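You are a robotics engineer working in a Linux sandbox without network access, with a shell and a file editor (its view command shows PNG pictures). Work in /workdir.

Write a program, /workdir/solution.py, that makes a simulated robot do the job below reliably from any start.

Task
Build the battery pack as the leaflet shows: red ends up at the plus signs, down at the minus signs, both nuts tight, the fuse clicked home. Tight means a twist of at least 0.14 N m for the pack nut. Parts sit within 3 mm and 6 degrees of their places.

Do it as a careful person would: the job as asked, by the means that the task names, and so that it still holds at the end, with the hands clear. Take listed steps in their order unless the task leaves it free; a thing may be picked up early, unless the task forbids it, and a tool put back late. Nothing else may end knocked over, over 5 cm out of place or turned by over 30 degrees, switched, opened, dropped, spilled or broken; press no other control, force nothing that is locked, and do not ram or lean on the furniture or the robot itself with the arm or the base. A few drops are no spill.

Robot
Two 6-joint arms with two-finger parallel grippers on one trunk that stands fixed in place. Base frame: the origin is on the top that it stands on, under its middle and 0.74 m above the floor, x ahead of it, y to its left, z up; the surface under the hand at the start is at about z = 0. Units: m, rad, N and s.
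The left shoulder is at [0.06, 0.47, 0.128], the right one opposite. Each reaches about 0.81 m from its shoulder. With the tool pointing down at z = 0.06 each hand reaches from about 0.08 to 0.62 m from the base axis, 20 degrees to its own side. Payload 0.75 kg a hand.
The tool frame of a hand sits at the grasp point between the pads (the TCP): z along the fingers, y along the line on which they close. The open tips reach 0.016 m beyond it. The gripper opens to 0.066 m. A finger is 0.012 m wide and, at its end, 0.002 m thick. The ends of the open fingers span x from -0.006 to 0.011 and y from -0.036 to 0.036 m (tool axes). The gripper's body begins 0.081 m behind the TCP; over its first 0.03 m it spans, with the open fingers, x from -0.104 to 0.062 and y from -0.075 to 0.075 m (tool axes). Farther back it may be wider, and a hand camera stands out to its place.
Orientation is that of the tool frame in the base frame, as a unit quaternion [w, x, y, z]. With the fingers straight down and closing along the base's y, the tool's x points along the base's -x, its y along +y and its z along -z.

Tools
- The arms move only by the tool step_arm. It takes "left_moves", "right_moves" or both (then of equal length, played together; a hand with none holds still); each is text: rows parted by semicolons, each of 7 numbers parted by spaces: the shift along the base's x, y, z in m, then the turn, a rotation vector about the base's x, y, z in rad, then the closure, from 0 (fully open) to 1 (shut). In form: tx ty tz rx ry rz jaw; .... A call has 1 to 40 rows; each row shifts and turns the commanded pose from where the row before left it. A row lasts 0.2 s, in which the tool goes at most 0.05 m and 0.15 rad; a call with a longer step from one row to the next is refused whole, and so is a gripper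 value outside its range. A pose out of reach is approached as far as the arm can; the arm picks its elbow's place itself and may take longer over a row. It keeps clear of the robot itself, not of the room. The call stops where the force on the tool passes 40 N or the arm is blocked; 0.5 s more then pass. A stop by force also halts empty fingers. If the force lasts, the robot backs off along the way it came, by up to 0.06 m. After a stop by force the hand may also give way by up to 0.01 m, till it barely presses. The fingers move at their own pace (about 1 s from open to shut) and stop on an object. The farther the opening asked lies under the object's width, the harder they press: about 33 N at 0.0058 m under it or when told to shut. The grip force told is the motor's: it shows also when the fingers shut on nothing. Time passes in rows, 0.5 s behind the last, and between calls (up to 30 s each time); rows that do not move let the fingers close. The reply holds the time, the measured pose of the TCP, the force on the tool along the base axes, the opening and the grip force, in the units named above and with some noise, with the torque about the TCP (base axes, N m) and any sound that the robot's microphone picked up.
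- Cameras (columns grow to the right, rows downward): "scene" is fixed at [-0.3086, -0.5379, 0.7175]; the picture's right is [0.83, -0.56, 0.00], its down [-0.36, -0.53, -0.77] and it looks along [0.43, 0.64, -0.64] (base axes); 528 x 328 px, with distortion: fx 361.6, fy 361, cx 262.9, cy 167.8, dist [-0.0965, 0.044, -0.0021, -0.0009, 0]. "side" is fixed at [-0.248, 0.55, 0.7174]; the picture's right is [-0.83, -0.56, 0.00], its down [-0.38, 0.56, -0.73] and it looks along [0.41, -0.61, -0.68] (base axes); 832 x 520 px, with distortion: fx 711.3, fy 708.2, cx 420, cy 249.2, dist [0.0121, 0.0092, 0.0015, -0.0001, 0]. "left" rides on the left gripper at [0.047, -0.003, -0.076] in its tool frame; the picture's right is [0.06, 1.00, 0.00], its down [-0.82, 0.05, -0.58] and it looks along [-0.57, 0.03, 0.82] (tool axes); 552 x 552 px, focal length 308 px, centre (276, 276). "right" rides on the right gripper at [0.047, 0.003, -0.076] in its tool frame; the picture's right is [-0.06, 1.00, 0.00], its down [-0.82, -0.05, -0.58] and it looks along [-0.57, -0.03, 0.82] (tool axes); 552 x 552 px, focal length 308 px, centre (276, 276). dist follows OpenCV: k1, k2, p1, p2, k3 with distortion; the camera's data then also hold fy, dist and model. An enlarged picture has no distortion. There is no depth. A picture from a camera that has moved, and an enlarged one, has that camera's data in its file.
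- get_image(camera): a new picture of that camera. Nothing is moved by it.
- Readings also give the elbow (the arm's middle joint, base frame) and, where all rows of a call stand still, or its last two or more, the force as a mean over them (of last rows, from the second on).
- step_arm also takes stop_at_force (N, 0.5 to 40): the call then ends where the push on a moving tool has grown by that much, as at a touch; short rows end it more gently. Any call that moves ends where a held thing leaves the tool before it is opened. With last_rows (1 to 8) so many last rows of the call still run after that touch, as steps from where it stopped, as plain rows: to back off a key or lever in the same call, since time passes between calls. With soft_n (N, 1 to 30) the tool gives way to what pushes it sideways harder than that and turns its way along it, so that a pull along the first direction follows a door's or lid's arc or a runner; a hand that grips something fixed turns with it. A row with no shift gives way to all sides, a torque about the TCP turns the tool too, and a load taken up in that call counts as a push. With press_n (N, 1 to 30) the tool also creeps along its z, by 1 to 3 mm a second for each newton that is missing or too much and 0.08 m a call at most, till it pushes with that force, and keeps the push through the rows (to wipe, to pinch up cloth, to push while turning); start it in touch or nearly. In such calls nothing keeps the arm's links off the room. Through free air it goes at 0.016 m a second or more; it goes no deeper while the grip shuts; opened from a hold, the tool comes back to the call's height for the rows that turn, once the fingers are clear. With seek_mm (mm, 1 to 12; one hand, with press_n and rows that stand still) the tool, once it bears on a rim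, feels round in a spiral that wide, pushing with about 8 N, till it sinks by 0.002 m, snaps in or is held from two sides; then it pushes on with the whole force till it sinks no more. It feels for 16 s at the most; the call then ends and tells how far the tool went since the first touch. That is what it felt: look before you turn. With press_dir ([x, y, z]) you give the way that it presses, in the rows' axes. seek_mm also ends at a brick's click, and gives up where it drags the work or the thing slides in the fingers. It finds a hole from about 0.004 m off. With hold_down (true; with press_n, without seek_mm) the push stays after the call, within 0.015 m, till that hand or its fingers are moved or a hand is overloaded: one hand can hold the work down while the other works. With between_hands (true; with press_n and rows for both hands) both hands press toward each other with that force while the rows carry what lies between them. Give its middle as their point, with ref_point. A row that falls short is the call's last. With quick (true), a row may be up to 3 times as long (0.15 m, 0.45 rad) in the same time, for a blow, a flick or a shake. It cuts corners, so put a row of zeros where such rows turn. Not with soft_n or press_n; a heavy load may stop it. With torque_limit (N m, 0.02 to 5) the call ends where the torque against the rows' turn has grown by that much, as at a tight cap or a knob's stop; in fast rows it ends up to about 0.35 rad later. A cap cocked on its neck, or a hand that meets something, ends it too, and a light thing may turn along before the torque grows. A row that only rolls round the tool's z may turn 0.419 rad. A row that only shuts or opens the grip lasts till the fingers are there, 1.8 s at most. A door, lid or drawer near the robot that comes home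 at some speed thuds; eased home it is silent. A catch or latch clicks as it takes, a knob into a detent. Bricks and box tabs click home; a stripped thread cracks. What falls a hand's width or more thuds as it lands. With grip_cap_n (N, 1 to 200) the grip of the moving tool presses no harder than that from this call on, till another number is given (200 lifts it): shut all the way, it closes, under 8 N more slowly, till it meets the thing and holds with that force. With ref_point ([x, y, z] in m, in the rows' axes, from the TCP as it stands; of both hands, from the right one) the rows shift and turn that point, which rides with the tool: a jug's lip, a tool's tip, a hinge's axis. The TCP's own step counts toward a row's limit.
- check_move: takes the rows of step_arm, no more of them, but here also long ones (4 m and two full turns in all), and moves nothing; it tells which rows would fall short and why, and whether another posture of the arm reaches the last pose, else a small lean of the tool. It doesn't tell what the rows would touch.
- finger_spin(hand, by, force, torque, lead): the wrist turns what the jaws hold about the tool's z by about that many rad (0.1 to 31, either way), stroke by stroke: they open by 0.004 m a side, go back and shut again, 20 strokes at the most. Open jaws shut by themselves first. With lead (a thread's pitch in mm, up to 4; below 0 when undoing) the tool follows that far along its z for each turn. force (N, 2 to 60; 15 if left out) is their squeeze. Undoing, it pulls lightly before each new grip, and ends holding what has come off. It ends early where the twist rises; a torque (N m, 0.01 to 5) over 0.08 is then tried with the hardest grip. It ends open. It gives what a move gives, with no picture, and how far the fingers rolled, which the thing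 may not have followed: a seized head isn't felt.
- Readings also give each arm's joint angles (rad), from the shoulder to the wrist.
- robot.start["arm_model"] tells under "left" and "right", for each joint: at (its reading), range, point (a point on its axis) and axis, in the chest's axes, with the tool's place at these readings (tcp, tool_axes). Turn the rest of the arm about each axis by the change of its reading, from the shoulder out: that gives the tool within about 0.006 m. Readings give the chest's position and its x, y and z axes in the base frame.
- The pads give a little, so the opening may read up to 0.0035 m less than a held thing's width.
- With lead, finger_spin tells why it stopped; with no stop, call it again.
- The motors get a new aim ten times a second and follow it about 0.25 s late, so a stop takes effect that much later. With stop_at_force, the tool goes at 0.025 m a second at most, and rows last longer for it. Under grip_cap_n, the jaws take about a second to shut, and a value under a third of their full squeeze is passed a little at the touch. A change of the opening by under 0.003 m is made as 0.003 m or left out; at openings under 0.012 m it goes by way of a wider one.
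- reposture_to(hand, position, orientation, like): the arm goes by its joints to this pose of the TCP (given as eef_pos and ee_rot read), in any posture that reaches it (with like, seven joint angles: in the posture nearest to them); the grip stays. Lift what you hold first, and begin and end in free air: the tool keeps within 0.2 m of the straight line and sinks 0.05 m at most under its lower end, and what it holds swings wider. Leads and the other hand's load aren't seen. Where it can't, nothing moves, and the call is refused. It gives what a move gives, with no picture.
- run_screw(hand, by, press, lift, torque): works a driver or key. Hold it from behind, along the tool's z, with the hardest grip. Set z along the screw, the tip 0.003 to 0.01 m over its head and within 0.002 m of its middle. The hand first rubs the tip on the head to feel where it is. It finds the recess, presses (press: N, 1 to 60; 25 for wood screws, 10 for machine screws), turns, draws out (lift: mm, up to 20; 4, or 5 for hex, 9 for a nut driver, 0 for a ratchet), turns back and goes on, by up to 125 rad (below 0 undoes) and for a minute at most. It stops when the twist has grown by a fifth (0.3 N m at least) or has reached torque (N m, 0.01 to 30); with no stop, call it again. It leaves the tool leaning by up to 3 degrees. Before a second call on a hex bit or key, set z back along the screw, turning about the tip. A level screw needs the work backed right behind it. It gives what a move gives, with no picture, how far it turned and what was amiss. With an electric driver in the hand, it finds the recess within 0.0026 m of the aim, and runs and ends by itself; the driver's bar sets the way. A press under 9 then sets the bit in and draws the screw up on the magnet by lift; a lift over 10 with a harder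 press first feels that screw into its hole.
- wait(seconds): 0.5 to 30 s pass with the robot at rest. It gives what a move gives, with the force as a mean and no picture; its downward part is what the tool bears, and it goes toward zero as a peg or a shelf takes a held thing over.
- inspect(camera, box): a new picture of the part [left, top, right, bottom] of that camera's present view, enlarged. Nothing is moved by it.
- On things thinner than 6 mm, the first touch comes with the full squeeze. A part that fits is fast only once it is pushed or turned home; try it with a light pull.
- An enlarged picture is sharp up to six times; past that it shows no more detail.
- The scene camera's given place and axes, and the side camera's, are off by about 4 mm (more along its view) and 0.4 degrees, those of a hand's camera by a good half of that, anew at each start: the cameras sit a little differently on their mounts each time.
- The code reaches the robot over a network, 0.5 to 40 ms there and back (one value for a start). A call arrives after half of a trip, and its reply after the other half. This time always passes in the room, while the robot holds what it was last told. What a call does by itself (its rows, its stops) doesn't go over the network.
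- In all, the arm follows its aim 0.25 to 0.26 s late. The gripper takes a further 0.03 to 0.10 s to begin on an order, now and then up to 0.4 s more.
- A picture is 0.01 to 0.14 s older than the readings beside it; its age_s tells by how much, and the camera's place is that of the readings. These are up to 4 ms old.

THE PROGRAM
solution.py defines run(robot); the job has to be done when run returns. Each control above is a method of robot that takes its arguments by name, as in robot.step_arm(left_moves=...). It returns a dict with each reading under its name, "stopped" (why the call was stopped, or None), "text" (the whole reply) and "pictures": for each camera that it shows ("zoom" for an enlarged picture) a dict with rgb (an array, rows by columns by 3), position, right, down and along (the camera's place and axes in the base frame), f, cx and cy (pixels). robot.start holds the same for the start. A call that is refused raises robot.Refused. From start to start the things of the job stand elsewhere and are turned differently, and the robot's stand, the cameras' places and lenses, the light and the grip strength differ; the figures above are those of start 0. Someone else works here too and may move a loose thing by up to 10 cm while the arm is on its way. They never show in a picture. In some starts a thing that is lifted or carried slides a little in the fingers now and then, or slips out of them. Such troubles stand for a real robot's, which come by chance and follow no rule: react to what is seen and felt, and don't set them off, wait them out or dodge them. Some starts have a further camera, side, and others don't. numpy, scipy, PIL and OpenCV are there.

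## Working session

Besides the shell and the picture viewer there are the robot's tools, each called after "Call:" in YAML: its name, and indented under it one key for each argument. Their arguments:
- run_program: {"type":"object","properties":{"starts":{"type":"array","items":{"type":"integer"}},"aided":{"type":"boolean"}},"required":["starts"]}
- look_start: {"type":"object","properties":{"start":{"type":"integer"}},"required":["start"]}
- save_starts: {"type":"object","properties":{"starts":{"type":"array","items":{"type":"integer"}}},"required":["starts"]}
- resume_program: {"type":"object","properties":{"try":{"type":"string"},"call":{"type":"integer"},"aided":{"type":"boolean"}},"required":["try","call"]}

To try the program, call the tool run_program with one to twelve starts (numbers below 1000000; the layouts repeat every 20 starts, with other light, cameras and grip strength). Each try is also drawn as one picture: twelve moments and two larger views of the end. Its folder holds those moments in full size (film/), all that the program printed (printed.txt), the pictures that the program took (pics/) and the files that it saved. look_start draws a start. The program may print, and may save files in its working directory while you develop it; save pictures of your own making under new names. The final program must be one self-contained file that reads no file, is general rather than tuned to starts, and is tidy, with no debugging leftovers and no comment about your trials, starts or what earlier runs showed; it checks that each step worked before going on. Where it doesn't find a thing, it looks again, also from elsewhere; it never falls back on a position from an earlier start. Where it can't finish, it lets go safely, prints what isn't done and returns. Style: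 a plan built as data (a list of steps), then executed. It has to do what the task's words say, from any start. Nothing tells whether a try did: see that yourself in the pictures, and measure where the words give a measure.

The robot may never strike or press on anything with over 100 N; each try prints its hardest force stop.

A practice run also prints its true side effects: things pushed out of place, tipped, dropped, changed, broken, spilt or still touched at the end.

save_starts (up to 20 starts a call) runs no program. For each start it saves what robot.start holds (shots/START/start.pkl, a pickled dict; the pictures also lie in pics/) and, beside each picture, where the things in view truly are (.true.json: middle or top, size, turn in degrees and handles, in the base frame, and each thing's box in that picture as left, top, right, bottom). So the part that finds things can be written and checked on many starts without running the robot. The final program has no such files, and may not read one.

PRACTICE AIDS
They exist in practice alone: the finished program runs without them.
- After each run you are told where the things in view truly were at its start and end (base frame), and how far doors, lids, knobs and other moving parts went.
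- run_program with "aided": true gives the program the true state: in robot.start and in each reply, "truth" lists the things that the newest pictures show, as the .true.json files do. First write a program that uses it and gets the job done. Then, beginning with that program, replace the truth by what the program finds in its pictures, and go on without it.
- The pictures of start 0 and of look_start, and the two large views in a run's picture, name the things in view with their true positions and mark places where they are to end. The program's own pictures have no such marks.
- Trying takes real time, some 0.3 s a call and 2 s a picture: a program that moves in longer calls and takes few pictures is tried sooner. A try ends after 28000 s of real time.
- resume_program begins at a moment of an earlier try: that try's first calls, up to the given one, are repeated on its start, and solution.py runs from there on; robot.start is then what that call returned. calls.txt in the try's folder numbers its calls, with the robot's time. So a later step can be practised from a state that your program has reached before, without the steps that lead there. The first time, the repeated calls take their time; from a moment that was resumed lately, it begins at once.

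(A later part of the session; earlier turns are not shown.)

```bash
cd /workdir/dev; ls -la . src; wc -l src/*.py ../solution.py; cat build.py; cat hook.py
```

```text
.:
total 38484
drwxr-xr-x 4 agent agent     4096 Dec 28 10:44 .
drwxr-xr-x 7 agent agent     4096 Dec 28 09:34 ..
-rw-r--r-- 1 agent agent  8641365 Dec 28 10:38 board_obs.pkl
-rw-r--r-- 1 agent agent      951 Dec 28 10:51 build.py
-rw-r--r-- 1 agent agent     4679 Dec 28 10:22 dv.py
-rw-r--r-- 1 agent agent     1631 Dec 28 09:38 e1.py
-rw-r--r-- 1 agent agent     1564 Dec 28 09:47 e2.py
-rw-r--r-- 1 agent agent     2703 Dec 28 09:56 e3.py
-rw-r--r-- 1 agent agent     1317 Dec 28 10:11 e4.py
-rw-r--r-- 1 agent agent     2122 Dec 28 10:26 e5.py
-rw-r--r-- 1 agent agent     2471 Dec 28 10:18 e6.py
-rw-r--r-- 1 agent agent      859 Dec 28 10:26 e7.py
-rw-r--r-- 1 agent agent      456 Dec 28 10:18 grav.txt
-rw-r--r-- 1 agent agent     3272 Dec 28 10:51 hook.py
-rw-r--r-- 1 agent agent     2353 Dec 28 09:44 kin.py
-rw-r--r-- 1 agent agent     2528 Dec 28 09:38 lib0.py
-rw-r--r-- 1 agent agent     4710 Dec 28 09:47 lib1.py
-rw-r--r-- 1 agent agent   834825 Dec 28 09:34 m_scene0.jpg
-rw-r--r-- 1 agent agent   787560 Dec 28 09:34 m_scene1.jpg
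-rw-r--r-- 1 agent agent   828481 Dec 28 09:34 m_side0.jpg
-rw-r--r-- 1 agent agent   814581 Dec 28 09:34 m_side1.jpg
-rw-r--r-- 1 agent agent      498 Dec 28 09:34 mont.py
-rw-r--r-- 1 agent agent 20192236 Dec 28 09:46 r1.pkl
-rw-r--r-- 1 agent agent   546839 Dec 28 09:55 r4.pkl
-rw-r--r-- 1 agent agent   649441 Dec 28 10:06 r7.pkl
-rw-r--r-- 1 agent agent      983 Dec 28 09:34 show.py
drwxr-xr-x 2 agent agent     4096 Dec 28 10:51 src
drwxr-xr-x 2 agent agent     4096 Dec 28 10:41 src_v1
-rw-r--r-- 1 agent agent  1225972 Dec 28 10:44 t.png
-rw-r--r-- 1 agent agent     1284 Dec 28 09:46 t1.py
-rw-r--r-- 1 agent agent     3158 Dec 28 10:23 t10.py
-rw-r--r-- 1 agent agent     3027 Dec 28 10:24 t11.py
-rw-r--r-- 1 agent agent      785 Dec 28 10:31 t12.py
-rw-r--r-- 1 agent agent      284 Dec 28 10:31 t13.py
-rw-r--r-- 1 agent agent     1756 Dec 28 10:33 t14.py
-rw-r--r-- 1 agent agent      300 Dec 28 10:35 t15.py
-rw-r--r-- 1 agent agent     1918 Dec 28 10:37 t16.py
-rw-r--r-- 1 agent agent     2239 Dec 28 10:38 t17.py
-rw-r--r-- 1 agent agent      583 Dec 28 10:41 t18.py
-rw-r--r-- 1 agent agent     1072 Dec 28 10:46 t19.py
-rw-r--r-- 1 agent agent  3503021 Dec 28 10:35 t2.png
-rw-r--r-- 1 agent agent      887 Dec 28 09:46 t2.py
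-rw-r--r-- 1 agent agent     1514 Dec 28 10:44 t20.py
-rw-r--r-- 1 agent agent  1176218 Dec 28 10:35 t3.png
-rw-r--r-- 1 agent agent      506 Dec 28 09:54 t3.py
-rw-r--r-- 1 agent agent     1298 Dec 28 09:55 t4.py
-rw-r--r-- 1 agent agent     1194 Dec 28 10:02 t5.py
-rw-r--r-- 1 agent agent     1945 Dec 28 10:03 t6.py
-rw-r--r-- 1 agent agent     1951 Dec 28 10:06 t7.py
-rw-r--r-- 1 agent agent     1646 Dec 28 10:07 t8.py
-rw-r--r-- 1 agent agent      682 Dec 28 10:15 t9.py
-rw-r--r-- 1 agent agent      669 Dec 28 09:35 tile.py
-rw-r--r-- 1 agent agent      660 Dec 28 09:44 tri.py
-rw-r--r-- 1 agent agent     1268 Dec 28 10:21 v.py

src:
total 108
drwxr-xr-x 2 agent agent  4096 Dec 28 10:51 .
drwxr-xr-x 4 agent agent  4096 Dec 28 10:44 ..
-rw-r--r-- 1 agent agent  2542 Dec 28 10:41 a_geom.py
-rw-r--r-- 1 agent agent  9558 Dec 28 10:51 b_shape.py
-rw-r--r-- 1 agent agent  8211 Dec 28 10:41 c_fit.py
-rw-r--r-- 1 agent agent  5216 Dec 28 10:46 d_body.py
-rw-r--r-- 1 agent agent 12909 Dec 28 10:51 e_arm.py
-rw-r--r-- 1 agent agent  7628 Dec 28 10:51 f_parts.py
-rw-r--r-- 1 agent agent  6480 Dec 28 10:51 g_scene.py
-rw-r--r-- 1 agent agent 10181 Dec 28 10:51 h_work.py
-rw-r--r-- 1 agent agent 12845 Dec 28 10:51 i_hands.py
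-rw-r--r-- 1 agent agent  2681 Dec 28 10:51 j_job.py
   106 src/a_geom.py
   228 src/b_shape.py
   157 src/c_fit.py
   111 src/d_body.py
   259 src/e_arm.py
   142 src/f_parts.py
   131 src/g_scene.py
   189 src/h_work.py
   222 src/i_hands.py
    59 src/j_job.py
  1680 ../solution.py
  3284 total
import glob,sys,re,os,pickle,base64
# build.py [extra.py ...] [final] [last=N] [from=RUN:STEP]
here=os.path.dirname(os.path.abspath(__file__))
final='final' in sys.argv; opt=dict(a.split('=') for a in sys.argv[1:] if '=' in a)
parts=[open(f).read().strip('\n') for f in sorted(glob.glob(here+'/src/*.py'))]+[open(here+'/'+f).read() for f in sys.argv[1:] if f.endswith('.py')]
s='\n\n\n'.join(parts)+'\n'
if final: s=''.join(l for l in s.splitlines(True) if not l.rstrip().endswith('#dev'))
else:
    R=None
    if 'from' in opt:
        run,step=opt['from'].split(':'); d=glob.glob(here+'/../runs/'+run+'*')[0]; n,data=pickle.load(open(d+'/log.pkl','rb'))['states'][int(step)]; R=(n,base64.b64encode(data).decode()); print('resume',os.path.basename(d),'call',n)
    s+=open(here+'/hook.py').read()+f"LAST={opt.get('last')}\nRESUME={R!r}\n"
compile(s,'solution.py','exec'); open(here+'/../solution.py','w').write(s); print(len(s.splitlines()),'lines')


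# ---- dev harness
import pickle, time
np.set_printoptions(precision=2, suppress=True, linewidth=200)
_LOG = dict(calls=[], views=[], t=0, n=0)
def trace(*a):
    print(f"[{_LOG['n']:3d} {_LOG['t']:5.0f}]", *[round(float(x), 3) if isinstance(x, (float, np.floating)) else x for x in a])
def keep(label, view, items, **more):
    ok = cv2.imencode('.png', view.rgb.astype(np.uint8)[:, :, ::-1])[1].tobytes()
    _LOG['views'].append(dict(label=label, n=_LOG['n'], rgb=ok, f=view.f, cx=view.centre[0] + .5, cy=view.centre[1] + .5, camera=view.camera,
        items=[(T, [a for a in find_edges(view, s, T, 2)]) for s, T in items], cover=[T for _, T in view.cover], width=getattr(view, 'width', .066), **more))
class _Proxy:
    def __init__(s, r): s._r = r; s.start = r.start; s.Refused = r.Refused; s.truth = r.start.get('truth')
    def __getattr__(s, name):
        def f(**k):
            r = getattr(s._r, name)(**k); _LOG['n'] += 1; _LOG['t'] = r.get('time', _LOG['t'])
            if r.get('truth'): s.truth = r['truth']
            _LOG['calls'].append(dict(name=name, args=k, reply={a: b for a, b in r.items() if a != 'pictures'}))
            extra = [l for l in r['text'].split('\n') if not l.startswith(('time', 'left_', 'right_', 'left joints', 'right joints', 'chest'))]
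            if name not in ('get_image', 'inspect') and (extra or r['stopped']): trace('   >>', name, r['stopped'], extra)
            return r
        return f
_run = run
def run(robot):
    t0 = time.time()
    try: _run(_Proxy(robot))
    finally:
        pickle.dump(_LOG, open('log.pkl', 'wb')); trace('real', time.time() - t0, 'cpu', time.process_time())
def truth(robot, name):
    return [t for t in robot.truth if t['name'] == name]

import io, base64
class _P(pickle.Pickler):
    def persistent_id(s, o):
        if isinstance(o, _Proxy): return 'robot'
        if isinstance(o, Kind) and o in _KINDS: return ('kind', _KINDS.index(o))
        if isinstance(o, Grasp):
            for i, k in enumerate(_KINDS):
                if o in k.grasps: return ('grasp', i, k.grasps.index(o))
        if isinstance(o, type) and o.__name__ in globals() and globals()[o.__name__] is o and o.__module__ == Kind.__module__: return ('class', o.__name__)
    def reducer_override(s, o):
        if type(o).__module__ == Kind.__module__ and not isinstance(o, type) and hasattr(o, '__dict__') and not callable(o): return (object.__new__, (type(o),), o.__dict__)
        return NotImplemented
_KINDS = [*WHITE_THINGS, HOLDER, *LOOSE]
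def checkpoint(job, number, words):
    trace('==== step', number, words)
    reply, job.reply = job.reply, None; f = io.BytesIO(); _P(f).dump((job, number)); job.reply = reply
    _LOG.setdefault('states', {})[number] = (_LOG['n'], f.getvalue())
    pickle.dump(_LOG, open('log.pkl', 'wb'))
def load_state(data, robot):
    class U(pickle.Unpickler):
        def persistent_load(s, p): return robot if p == 'robot' else globals()[p[1]] if p[0] == 'class' else _KINDS[p[1]] if p[0] == 'kind' else _KINDS[p[1]].grasps[p[2]]
    return U(io.BytesIO(data)).load()
def resumed(robot):
    if RESUME is None: return Job(robot), 0
    _LOG['n'] = RESUME[0]; job, number = load_state(base64.b64decode(RESUME[1]), robot); job.reply = robot.start
    return job, number
```

```bash
cd /workdir/dev/src; cat a_geom.py b_shape.py c_fit.py d_body.py
```

```text
import copy
import itertools

import cv2
import numpy as np
from scipy.spatial import ConvexHull
from scipy.spatial.transform import Rotation

MM = 1e-3
DEG = np.pi / 180
EX, EY, EZ = np.eye(3)


# ---------------------------------------------------------------- geometry

def rot(vector):
    return cv2.Rodrigues(np.array(vector, float))[0]


def rotvec(matrix):
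    return Rotation.from_matrix(matrix).as_rotvec()


def pose(position=(0, 0, 0), matrix=np.eye(3)):
    T = np.eye(4)
    T[:3, :3], T[:3, 3] = matrix, position
    return T


def flat(x, y, z=0.0, yaw=0.0):
    return pose((x, y, z), rot(yaw * EZ))


def inv(T):
    return pose(-T[:3, :3].T @ T[:3, 3], T[:3, :3].T)


def apply(T, points):
    return np.asarray(points, float) @ T[:3, :3].T + T[:3, 3]


def nudge(six):
    return pose(six[:3], rot(six[3:]))


def six_of(T):
    return np.r_[T[:3, 3], rotvec(T[:3, :3])]


def gap_between(A, B):
    """The shift and the turn, along the base's axes, that take pose A to pose B."""
    return np.r_[B[:3, 3] - A[:3, 3], rotvec(B[:3, :3] @ A[:3, :3].T)]


def twists(T, points, axes):
    """How a frame shifts and turns, along its own axes, when it is turned about each of these lines."""
    return np.vstack([T[:3, :3].T @ np.cross(axes, T[:3, 3] - points).T, T[:3, :3].T @ np.transpose(axes)])


def carried(T):
    """How a frame at T shifts and turns, along its own axes, with a nudge of the frame that carries it."""
    return np.hstack([np.vstack([T[:3, :3].T, np.zeros((3, 3))]), twists(T, np.zeros(3), np.eye(3))])


def shifted(T, shift):
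    return pose(T[:3, 3] + shift, T[:3, :3])


def unit(v):
    return np.asarray(v, float) / max(np.linalg.norm(v), 1e-12)


def norm(v):
    return float(np.linalg.norm(v))


def wrap(angle):
    return (angle + np.pi) % (2 * np.pi) - np.pi


def yaw_of(T):
    return float(np.arctan2(T[1, 0], T[0, 0]))


def angle_between(a, b):
    return float(np.arccos(np.clip(unit(a) @ unit(b), -1, 1)))


def swing(a, b):
    """The least rotation that takes direction a to direction b."""
    axis = np.cross(a, b)
    if norm(axis) < 1e-9:
        axis = np.cross(a, EX if abs(unit(a)[0]) < 0.9 else EY)
    return rot(unit(axis) * angle_between(a, b))


def between(A, B, share):
    turn = rotvec(B[:3, :3] @ A[:3, :3].T)
    return pose(A[:3, 3] + share * (B[:3, 3] - A[:3, 3]), rot(share * turn) @ A[:3, :3])


def fingers_down(yaw):
    """Tool axes with the fingers down and the hand's camera looking along yaw."""
    return rot(yaw * EZ) @ np.diag([-1.0, 1.0, -1.0])


# ---------------------------------------------------------------- shapes: their edges, what they hide, their room

# A paint is a mix of red, green and blue that is higher on a surface than around it.
RED = (1.0, -0.6, -0.45)
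GREEN = (-0.7, 1.0, -0.6)
BLUE = (-0.6, -0.5, 1.0)
ORANGE = (1.0, -0.1, -0.9)
YELLOW = (0.5, 0.3, -0.9)
RED_RIM = (1.0, -0.3, -0.3)
BLUE_RIM = (-0.4, 0.0, 1.0)
DARK = (-0.2, -0.5, -0.2)
LIGHT = (0.2, 0.5, 0.2)
WHITE = (0.5, -0.2, 0.3)
NOT_BLUE = (0.6, 0.4, -0.9)
NOT_GREEN = (0.7, -1.0, 0.15)
ANY = (0.0, 0.0, 0.0)
NO_EDGE = np.zeros((0, 12))


def minus(paint):
    return tuple(-c for c in paint)


def straight_edge(a, b, inward, paint, gap):
    """Rows of point, tangent, inward direction and paint."""
    a, b = np.array(a, float), np.array(b, float)
    count = max(1, int(round(norm(b - a) / gap)))
    points = a + np.outer((np.arange(count) + 0.5) / count, b - a)
    return np.hstack([points, np.tile(np.r_[unit(b - a), inward, paint], (count, 1))])


def round_edge(x, y, z, radius, paint, gap):
    count = max(12, int(round(2 * np.pi * radius / gap)))
    turn = (np.arange(count) + 0.5) * 2 * np.pi / count
    out = np.c_[np.cos(turn), np.sin(turn), np.zeros(count)]
    return np.hstack([out * radius + (x, y, z), np.cross(EZ, out), -out, np.tile(paint, (count, 1))])


class Mark:
    """Edges without a body: they show wherever nothing hides them."""

    solid = False

    def __init__(self, rows):
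        self.rows = rows

    def edges(self, eye):
        return self.rows


class Solid:
    """The convex hull of some corners (mm). With crease, a paint, its top is told from its sides, not its foot."""

    solid = True

    def __init__(self, corners, paint=None, gap=3.0, crease=None):
        hull = ConvexHull(np.array(corners) * MM)
        self.corners, self.triangles = hull.points, hull.points[hull.simplices]
        self.faces, self.crease = np.unique(hull.equations.round(9), axis=0), crease
        rims = [np.zeros((0, 18))]
        for i, j in ((i, j) for i, near in enumerate(hull.neighbors) for j in near if paint and i < j):
            one, other = hull.equations[[i, j], :3]
            if norm(one - other) > 1e-6:
                ends = hull.points[np.intersect1d(hull.simplices[i], hull.simplices[j])]
                rows = straight_edge(*ends, -one - other, paint, gap * MM)
                rims.append(np.hstack([rows, np.tile(np.r_[one, other], (len(rows), 1))]))
        self.rims = np.vstack(rims)

    def edges(self, eye):
        rows = self.rims[:, :12].copy()
        one, other = (np.sum((eye - rows[:, :3]) * self.rims[:, k:k + 3], axis=1) > 0 for k in (12, 15))
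        if self.crease is None:
            return rows[one != other]
        crease = one & other & (rows[:, 8] < 0)
        rows[crease, 8:] = 0, *self.crease
        return rows[crease | ((one != other) & (rows[:, 8] <= 0))]

    def hides(self, points, eye):
        height = points @ self.faces[:, :3].T + self.faces[:, 3] + 1e-4
        rate = (eye - points) @ self.faces[:, :3].T
        cross = -height / np.where(np.abs(rate) < 1e-12, 1e-12, rate)
        return np.where(rate < 0, cross, 0).max(1) < np.where(rate >= 0, cross, 1).min(1)

    def distance(self, points):
        return (points @ self.faces[:, :3].T + self.faces[:, 3]).max(1)

    def skin(self, gap):
        points = []
        for triangle in self.triangles:
            count = int(np.linalg.norm(triangle - np.roll(triangle, 1, axis=0), axis=1).max() / gap) + 1
            shares = [(i, j, count - i - j) for i in range(count + 1) for j in range(count + 1 - i)]
            points.append(np.array(shares) @ triangle / count)
        points = np.vstack([self.corners, *points])
        return points[np.unique((points / gap).round(), axis=0, return_index=True)[1]]


class Rod:
    """A cylinder along the part's z (mm); ends names the ends whose outline shows."""

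    solid = True

    def __init__(self, x, y, zs, radius, paint=None, ends=(0, 1), gap=2.0):
        self.at, self.zs, self.radius = np.array([x, y]) * MM, np.array(zs) * MM, radius * MM
        self.paint, self.ends, self.gap = paint, ends, gap * MM
        self.corners = np.array(list(itertools.product((x - radius, x + radius), (y - radius, y + radius), zs))) * MM

    def edges(self, eye):
        if self.paint is None:
            return NO_EDGE
        rows, to_eye = [NO_EDGE], eye[:2] - self.at
        if norm(to_eye) > 1.3 * self.radius:
            for side in (-1, 1):
                turn = np.arctan2(to_eye[1], to_eye[0]) + side * np.arccos(self.radius / norm(to_eye))
                out = np.array([np.cos(turn), np.sin(turn)])
                ends = [np.r_[self.at + self.radius * out, z] for z in self.zs]
                rows.append(straight_edge(*ends, np.r_[-out, 0], self.paint, self.gap))
        for end in self.ends:
            ring = round_edge(*self.at, self.zs[end], self.radius, self.paint, self.gap)
            wall_shows = np.sum((ring[:, :3] - eye) * ring[:, 6:9], axis=1) > 0
            face_shows = (eye[2] - self.zs[end]) * (2 * end - 1) > 0
            ring[:, 8] = 1 - 2 * end
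            rows.append(ring[wall_shows != face_shows])
        return np.vstack(rows)

    def hides(self, points, eye):
        way, off = eye - points, points[:, :2] - self.at
        way[np.abs(way) < 1e-9] = 1e-9
        a, b = np.sum(way[:, :2] ** 2, axis=1), np.sum(way[:, :2] * off, axis=1)
        root = b * b - a * (np.sum(off ** 2, axis=1) - (self.radius - 1e-4) ** 2)
        half = np.sqrt(np.maximum(root, 0))
        z0, z1 = (self.zs[0] + 1e-4 - points[:, 2]) / way[:, 2], (self.zs[1] - 1e-4 - points[:, 2]) / way[:, 2]
        enter = np.maximum.reduce([(-b - half) / a, np.minimum(z0, z1), np.zeros(len(a))])
        leave = np.minimum.reduce([(-b + half) / a, np.maximum(z0, z1), np.ones(len(a))])
        return (root > 0) & (enter < leave)

    def distance(self, points):
        out = np.linalg.norm(points[:, :2] - self.at, axis=1) - self.radius
        return np.maximum.reduce([out, self.zs[0] - points[:, 2], points[:, 2] - self.zs[1]])

    def skin(self, gap):
        levels = np.linspace(*self.zs, int(np.ptp(self.zs) / gap) + 2)
        return np.vstack([round_edge(*self.at, z, self.radius, ANY, gap)[:, :3] for z in levels])


def box(xs, ys, zs, *look, **more):
    return Solid(list(itertools.product(xs, ys, zs)), *look, **more)


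def bevelled(xs, ys, zs, bevel, *look):
    spans = np.array([xs, ys, zs], float)
    return Solid([corner for axis in np.eye(3)
                  for corner in itertools.product(*(spans + np.outer(1 - axis, (bevel, -bevel))))], *look)


def disc(x, y, z, radius, paint, gap=2.0):
    return Mark(round_edge(x * MM, y * MM, z * MM, radius * MM, paint, gap * MM))


def band(z, radius, paint):
    """A border round a cylinder, with the paint above it."""
    rows = round_edge(0, 0, z * MM, radius * MM, paint, 1.5 * MM)
    rows[:, 6:9] = EZ
    return Mark(rows)


def polygon(corners, paint, gap):
    corners = np.array(corners) * MM
    return Mark(np.vstack([straight_edge(a, b, unit(corners.mean(0) - (a + b) / 2), paint, gap * MM)
                           for a, b in zip(corners, np.roll(corners, -1, axis=0))]))


def patch(xs, ys, z, paint, gap=2.0):
    return polygon([(xs[0], ys[0], z), (xs[1], ys[0], z), (xs[1], ys[1], z), (xs[0], ys[1], z)], paint, gap)


class Shape:
    """Pieces in one frame."""

    def __init__(self, *pieces):
        self.pieces, self.solids = pieces, [piece for piece in pieces if piece.solid]
        self.corners = np.vstack([piece.corners for piece in self.solids] or [np.zeros(3)])
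        self.middle = (self.corners.min(0) + self.corners.max(0)) / 2
        self.radius = np.linalg.norm(self.corners - self.middle, axis=1).max()

    def edges(self, eye):
        rows = np.vstack([piece.edges(eye) for piece in self.pieces])
        return rows[~self.hides(rows[:, :3], eye)]

    def hides(self, points, eye):
        hidden, way = np.zeros(len(points), bool), points - eye
        off = np.linalg.norm(np.cross(way, self.middle - eye), axis=1)
        near = np.flatnonzero(off <= self.radius * np.linalg.norm(way, axis=1))
        for piece in self.solids if len(near) else ():
            hidden[near] |= piece.hides(points[near], eye)
        return hidden

    def distance(self, points):
        """How far each point is from the shape, at the least."""
        distance = np.linalg.norm(points - self.middle, axis=1) - self.radius
        near = np.flatnonzero(distance < 0.03)
        if len(near):
            distance[near] = np.min([piece.distance(points[near]) for piece in self.solids], axis=0)
        return distance

    def skin(self, gap):
        return np.vstack([piece.skin(gap) for piece in self.solids])


class Placed:
    """A shape as a piece of another one; unless it is shown, it only hides things and takes room."""

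    solid = True

    def __init__(self, shape, T, shown):
        self.shape, self.pose, self.back, self.shown = shape, T, inv(T), shown
        self.corners = apply(T, shape.corners)

    def edges(self, eye):
        if not self.shown:
            return NO_EDGE
        rows, turn = self.shape.edges(apply(self.back, eye)), self.back[:3, :3]
        return np.hstack([apply(self.pose, rows[:, :3]), rows[:, 3:6] @ turn, rows[:, 6:9] @ turn, rows[:, 9:]])

    def hides(self, points, eye):
        return self.shape.hides(apply(self.back, points), apply(self.back, eye))

    def distance(self, points):
        return self.shape.distance(apply(self.back, points))
# ---------------------------------------------------------------- fitting shapes to pictures

class View:
    """A picture with its camera's pose; cover lists (shape, pose) of things that may be in the way."""

    def __init__(self, picture, camera, cover=()):
        self.rgb = picture["rgb"].astype(np.float32)
        self.f, self.centre = picture["f"], np.array([picture["cx"], picture["cy"]]) - 0.5
        self.camera, self.cover = camera, list(cover)
        self.size = np.array(self.rgb.shape[1::-1])
        self.blurs = {}

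    def behind(self, cover):
        """The same picture with more things in the way."""
        view = copy.copy(self)
        view.cover = self.cover + list(cover)
        return view

    def blurred(self, width):
        if width not in self.blurs:
            self.blurs[width] = cv2.GaussianBlur(self.rgb, (0, 0), width)
        return self.blurs[width]

    def project(self, points):
        local = apply(inv(self.camera), points)
        return self.centre + self.f * local[..., :2] / np.maximum(local[..., 2:], 1e-3)

    def scale(self, point):
        """Pixels to the metre at a point."""
        return self.f / max(apply(inv(self.camera), point)[2], 0.03)

    def on_level(self, pixels, z):
        pixels = (np.asarray(pixels, float) - self.centre) / self.f
        ray = np.concatenate([pixels, np.ones(pixels.shape[:-1] + (1,))], axis=-1) @ self.camera[:3, :3].T
        return self.camera[:3, 3] + ray * (z - self.camera[2, 3]) / np.minimum(ray[..., 2:], -1e-3)

    def shows(self, points):
        """Which of the points are in the picture and not behind its cover."""
        pixels = self.project(points)
        shown = np.all((pixels > 3) & (pixels < self.size - 4), axis=1)
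        for shape, T in self.cover:
            back = inv(T)
            shown &= ~shape.hides(apply(back, points), apply(back, self.camera[:3, 3]))
        return shown

    def sample(self, pixels, blur=0.6):
        pixels = np.asarray(pixels, np.float32)
        return cv2.remap(self.blurred(blur), pixels[..., 0], pixels[..., 1], cv2.INTER_LINEAR,
                         borderMode=cv2.BORDER_REPLICATE)

    def outline(self, shape, T):
        """The shape's visible edge points: in its own frame, in the picture, outward normals, paints."""
        rows = shape.edges(apply(inv(T), self.camera[:3, 3]))
        rows = rows[self.shows(apply(T, rows[:, :3]))]
        pixels, ahead, inside = (self.project(apply(T, rows[:, :3] + 1e-4 * step))
                                 for step in (0, rows[:, 3:6], rows[:, 6:9]))
        normals = (ahead - pixels)[:, ::-1] * (1, -1)
        normals /= np.maximum(np.linalg.norm(normals, axis=1, keepdims=True), 1e-9)
        normals *= np.where(np.sum(normals * (inside - pixels), axis=1) > 0, -1, 1)[:, None]
        return rows[:, :3], pixels, normals, rows[:, 9:]

    def exposure(self, shape, T):
        """The share of the shape's edges that this picture would show."""
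        rows = shape.edges(apply(inv(T), self.camera[:3, 3]))
        return float(np.mean(self.shows(apply(T, rows[:, :3])))) if len(rows) else 0.0


def contrast(step, paints):
    """How well colour steps (inside less outside; points by tries by rgb) agree with the paints."""
    plain = 0.4 * np.sqrt(np.einsum("ntc,ntc->nt", step, step))
    return np.where(np.any(paints, axis=1)[:, None], (step @ paints[:, :, None].astype(np.float32))[..., 0], plain)


def find_edges(view, shape, T, reach):
    """For each visible edge point, how far out along its normal the edge is seen (pixels), or nan."""
    points, pixels, normals, paints = view.outline(shape, T)
    if not len(points):
        return points, pixels, normals, np.zeros(0)
    offsets = np.arange(-reach - 1, reach + 1.01, 0.5)
    profile = view.sample(pixels[:, None] + offsets[None, :, None] * normals[:, None])
    score, offsets = contrast(profile[:, :-4] - profile[:, 4:], paints), offsets[2:-2]
    peaks = (score[:, 1:-1] >= score[:, :-2]) & (score[:, 1:-1] > score[:, 2:]) & (score[:, 1:-1] > 9)
    liking = peaks * np.sqrt(np.abs(score[:, 1:-1])) * np.exp(-0.5 * (offsets[1:-1] / reach) ** 2)
    best, rows = liking.argmax(1) + 1, np.arange(len(points))
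    before, top, after = (score[rows, best + k] for k in (-1, 0, 1))
    found = offsets[best] + 0.25 * (before - after) / np.minimum(before - 2 * top + after, -1e-6)
    return points, pixels, normals, np.where(peaks.any(1), found, np.nan)


def snap(view, shape, guesses, reach, across=EZ):
    """Slide each guessed pose by up to reach, square to across, to where its edges match; the best come first."""
    flats = swing(EZ, across)[:, :2].T
    span = reach * view.scale(guesses[0][:3, 3])
    steps = int(np.clip(span / 1.5, 2, 14))
    slides = np.array([pair for pair in itertools.product(range(-steps, steps + 1), repeat=2)
                       if np.hypot(*pair) <= steps]) @ flats * reach / steps
    stride = round(max(1.5, span / steps) * 2) / 2
    ranked = []
    for T in guesses:
        points, _, normals, paints = view.outline(shape, T)
        if len(points) < 12:
            continue
        some = slice(None, None, max(1, len(points) // 120))
        pixels, out = view.project(apply(T, points[some])[:, None] + slides), stride * normals[some, None]
        step = view.sample(pixels - out, 0.6 * stride) - view.sample(pixels + out, 0.6 * stride)
        score = np.clip(contrast(step, paints[some]), -10, 35).mean(0) * len(points) / (len(points) + 15)
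        score *= 1 - 0.15 * np.sum(slides ** 2, axis=1) / reach ** 2
        ranked.append((score.max(), shifted(T, slides[score.argmax()])))
    return [T for _, T in sorted(ranked, key=lambda pair: -pair[0])]


class Fit:
    """A fitted pose, the share and number of edge points that agree, and what they tell (information)."""

    def __init__(self, T, share=0.0, count=0, information=np.zeros((6, 6))):
        self.pose, self.share, self.count, self.information = T, share, count, information

    @property
    def merit(self):
        return self.share * self.count / (self.count + 8)


def best_of(fits):
    return max(fits, key=lambda found: found.merit, default=Fit(np.eye(4)))


def fit(view, shape, T, spread, prior=None, reaches=(6, 4, 3, 2, 2), axes=np.eye(3)):
    """Fit the shape's pose; spread is how far it may be from prior, along (mm) and about (degrees) the axes."""
    prior = T if prior is None else prior
    to_axes = np.kron(np.eye(2), axes.T @ prior[:3, :3]) / (np.array(spread) * np.repeat([MM, DEG], 3))[:, None]
    stiffness = to_axes.T @ to_axes
    for reach in reaches:
        points, pixels, normals, gaps = find_edges(view, shape, T, reach)
        total, seen = len(gaps), np.isfinite(gaps)
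        if seen.sum() < 8:
            return Fit(T)
        points, pixels, normals, gaps = points[seen], pixels[seen], normals[seen], gaps[seen]
        moved = points + 1e-6 * np.concatenate([np.eye(3)[:, None] + 0 * points, np.cross(np.eye(3)[:, None], points)])
        slopes = 1e6 * np.sum((view.project(apply(T, moved)) - pixels) * normals, axis=2).T
        away, step = six_of(inv(prior) @ T), np.zeros(6)
        for scale in np.geomspace(reach, max(0.7, reach / 4), 5):
            weights = 1 / (1 + ((gaps - slopes @ step) / scale) ** 2) ** 2
            information = slopes.T @ (weights[:, None] * slopes)
            step = np.linalg.solve(information + stiffness, slopes.T @ (weights * gaps) - stiffness @ away)
        T = T @ nudge(step)
    agree = int(np.sum(np.abs(gaps - slopes @ step) < max(1.0, 0.25 * MM * view.scale(T[:3, 3]))))
    return Fit(T, agree / total, agree, information)


def polish(view, shape, found, spread, prior, tilts):
    """Try the fit again from poses tilted by each of these angles, since a steep view tells little of the tilt."""
    for tilt in tilts:
        middle = pose(apply(found.pose, shape.middle * (1, 1, 0.6)))
        turns = [pose(matrix=rot(tilt * DEG * np.array([np.cos(way), np.sin(way), 0]))) for way in np.arange(6) * 60 * DEG]
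        found = best_of([found] + [fit(view, shape, middle @ turn @ inv(middle) @ found.pose, spread, prior, (5, 3, 2, 2))
                                   for turn in turns])
    return found
# ---------------------------------------------------------------- the robot's body

JOINTS = [0, 1, 3, 4, 5, 6]
LOWEST = np.array([-3.0, -1.75, 0.1, -2.88, 0.33, -2.88])
HIGHEST = np.array([3.0, 1.16, 3.04, 2.88, 2.05, 2.88])
UPPER_ARM, FOREARM, HAND = np.array([0.05955, 0, 0.3]), 0.3, 0.1997
OPENING = 0.066
TIP = 0.016
PAD_MIDDLE = 0.0034
MOUNTS = {"left": nudge([0.047, -0.003, -0.076, -0.49044, -0.46129, 1.45982]),
          "right": nudge([0.047, 0.003, -0.076, -0.46907, -0.49763, 1.57467])}


def about_y(angle):
    c, s = np.cos(angle), np.sin(angle)
    return np.array([[c, 0, s], [0, 1, 0], [-s, 0, c]])


def about_z(angle):
    c, s = np.cos(angle), np.sin(angle)
    return np.array([[c, -s, 0], [s, c, 0], [0, 0, 1]])


class Chain:
    """Kinematics of one arm: waist, shoulder, elbow, forearm roll, wrist pitch, wrist roll."""

    def __init__(self, side):
        self.sign = 1 if side == "left" else -1
        self.shoulder = np.array([0.06, 0.47 * self.sign, 0.128])

    def frames(self, q):
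        """The tool's pose, and a point on each joint's axis with that axis."""
        upper = about_z(-self.sign * q[0]) @ about_y(q[1])
        fore = upper @ about_y(q[2])
        hand = fore @ about_z(-self.sign * q[3]) @ about_y(q[4])
        elbow = self.shoulder + upper @ UPPER_ARM
        wrist = elbow + FOREARM * fore[:, 2]
        points = np.array([self.shoulder, self.shoulder, elbow, wrist, wrist, wrist])
        axes = np.array([-self.sign * EZ, upper[:, 1], upper[:, 1], -self.sign * fore[:, 2], hand[:, 1],
                         -self.sign * hand[:, 2]])
        return pose(wrist + HAND * hand[:, 2], hand @ about_z(-self.sign * q[5])), points, axes

    def tool(self, q):
        return self.frames(q)[0]

    def jacobian(self, q, point=(0, 0, 0)):
        T, points, axes = self.frames(q)
        return np.vstack([np.cross(axes, apply(T, point) - points).T, axes.T])

    def solve(self, T):
        """The joint angles for this pose, with the elbow up and the wrist bent forward, or None."""
        wrist = T[:3, 3] - HAND * T[:3, 2] - self.shoulder
        upper, bend = norm(UPPER_ARM), np.arctan2(UPPER_ARM[0], UPPER_ARM[2])
        cosine = (wrist @ wrist - upper ** 2 - FOREARM ** 2) / (2 * upper * FOREARM)
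        if abs(cosine) > 0.96:
            return None
        heading, fold = np.arctan2(wrist[1], wrist[0]), np.arccos(cosine)
        lift = np.arctan2(norm(wrist[:2]), wrist[2]) - np.arctan2(FOREARM * np.sin(fold), upper + FOREARM * cosine)
        rest = (about_z(heading) @ about_y(lift + fold)).T @ T[:3, :3]
        first, pitch = np.arctan2(rest[1, 2], rest[0, 2]), np.arccos(np.clip(rest[2, 2], -1, 1))
        last = yaw_of((about_z(first) @ about_y(pitch)).T @ rest)
        q = np.array([-self.sign * heading, lift - bend, fold + bend, -self.sign * first, pitch, -self.sign * last])
        return q if np.all((q > LOWEST) & (q < HIGHEST)) else None

    def strain(self, q):
        """How awkward a posture is: it grows near the ends of the joints' ranges and of the arm's reach."""
        spare = np.minimum(q - LOWEST, HIGHEST - q)
        return float(np.sum(np.clip(1 - spare / 0.3, 0, 1) ** 2) + np.clip((1.2 - q[2]) / 0.5, 0, 2) ** 2)


def finger_corners(width):
    """The corners of the three lengths of each finger (mm, tool frame)."""
    levels = ((16, -2, 9, 0, 2.5), (-14, -13.5, 15, 2.7, 15.5), (-38, -19, 20, 5.5, 28), (-81, -25, 28, 7, 42))
    rings = [[(x, y, z) for x in (x0, x1) for y in (y0, y1)] for z, x0, x1, y0, y1 in levels]
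    return [(np.array(a + b) + (0, width / MM / 2, 0)) * (1, side, 1)
            for side in (-1, 1) for a, b in zip(rings, rings[1:])]


PALM = [box((-40, 40), (-75, 75), (-120, -81)), box((-108, -40), (-24, 24), (-150, -81)),
        box((35, 65), (-15, 15), (-110, -68)), box((-40, 40), (-40, 40), (-230, -120))]


class Hand:
    """A hand at one opening: its shape, what its fingers hide, and its skin with the room that each point needs."""

    made = {}

    def __init__(self, width):
        fingers = [Solid(corners) for corners in finger_corners(width)]
        self.shape = Shape(*fingers, *PALM)
        self.cover = Shape(*(Solid(c + 1.2 * np.sign(c - c.mean(0))) for c in finger_corners(width)))
        self.skin = np.vstack([piece.skin(gap * MM) for piece, gap in zip(self.shape.solids, (2.5, 5, 8) * 2 + (10,) * 4)])
        self.room = np.clip(0.08 * (0.006 - self.skin[:, 2]), 0, 0.008)

    @classmethod
    def at(cls, width):
        key = int(round(width / MM))
        if key not in cls.made:
            cls.made[key] = cls(key * MM)
        return cls.made[key]


def finger_edges(width):
    """The edges of the finger ends that a hand's camera sees against whatever lies behind."""
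    rows = []
    for side in (-1, 1):
        near, far, back, outer, root = ((x * MM, side * (width / 2 + y * MM), z * MM) for x, y, z in (
            (8.4, 0, 16), (-1.5, 0, 16), (-12.7, 3.2, -14), (8.4, 2.06, 16), (14.4, 14.9, -14)))
        rows += [straight_edge(near, far, -EZ, DARK, 0.7 * MM), straight_edge(far, back, EX + side * EY, DARK, 1.5 * MM),
                 straight_edge(outer, root, -EX - EZ, DARK, 1.5 * MM)]
    return Shape(Mark(np.vstack(rows)))
```

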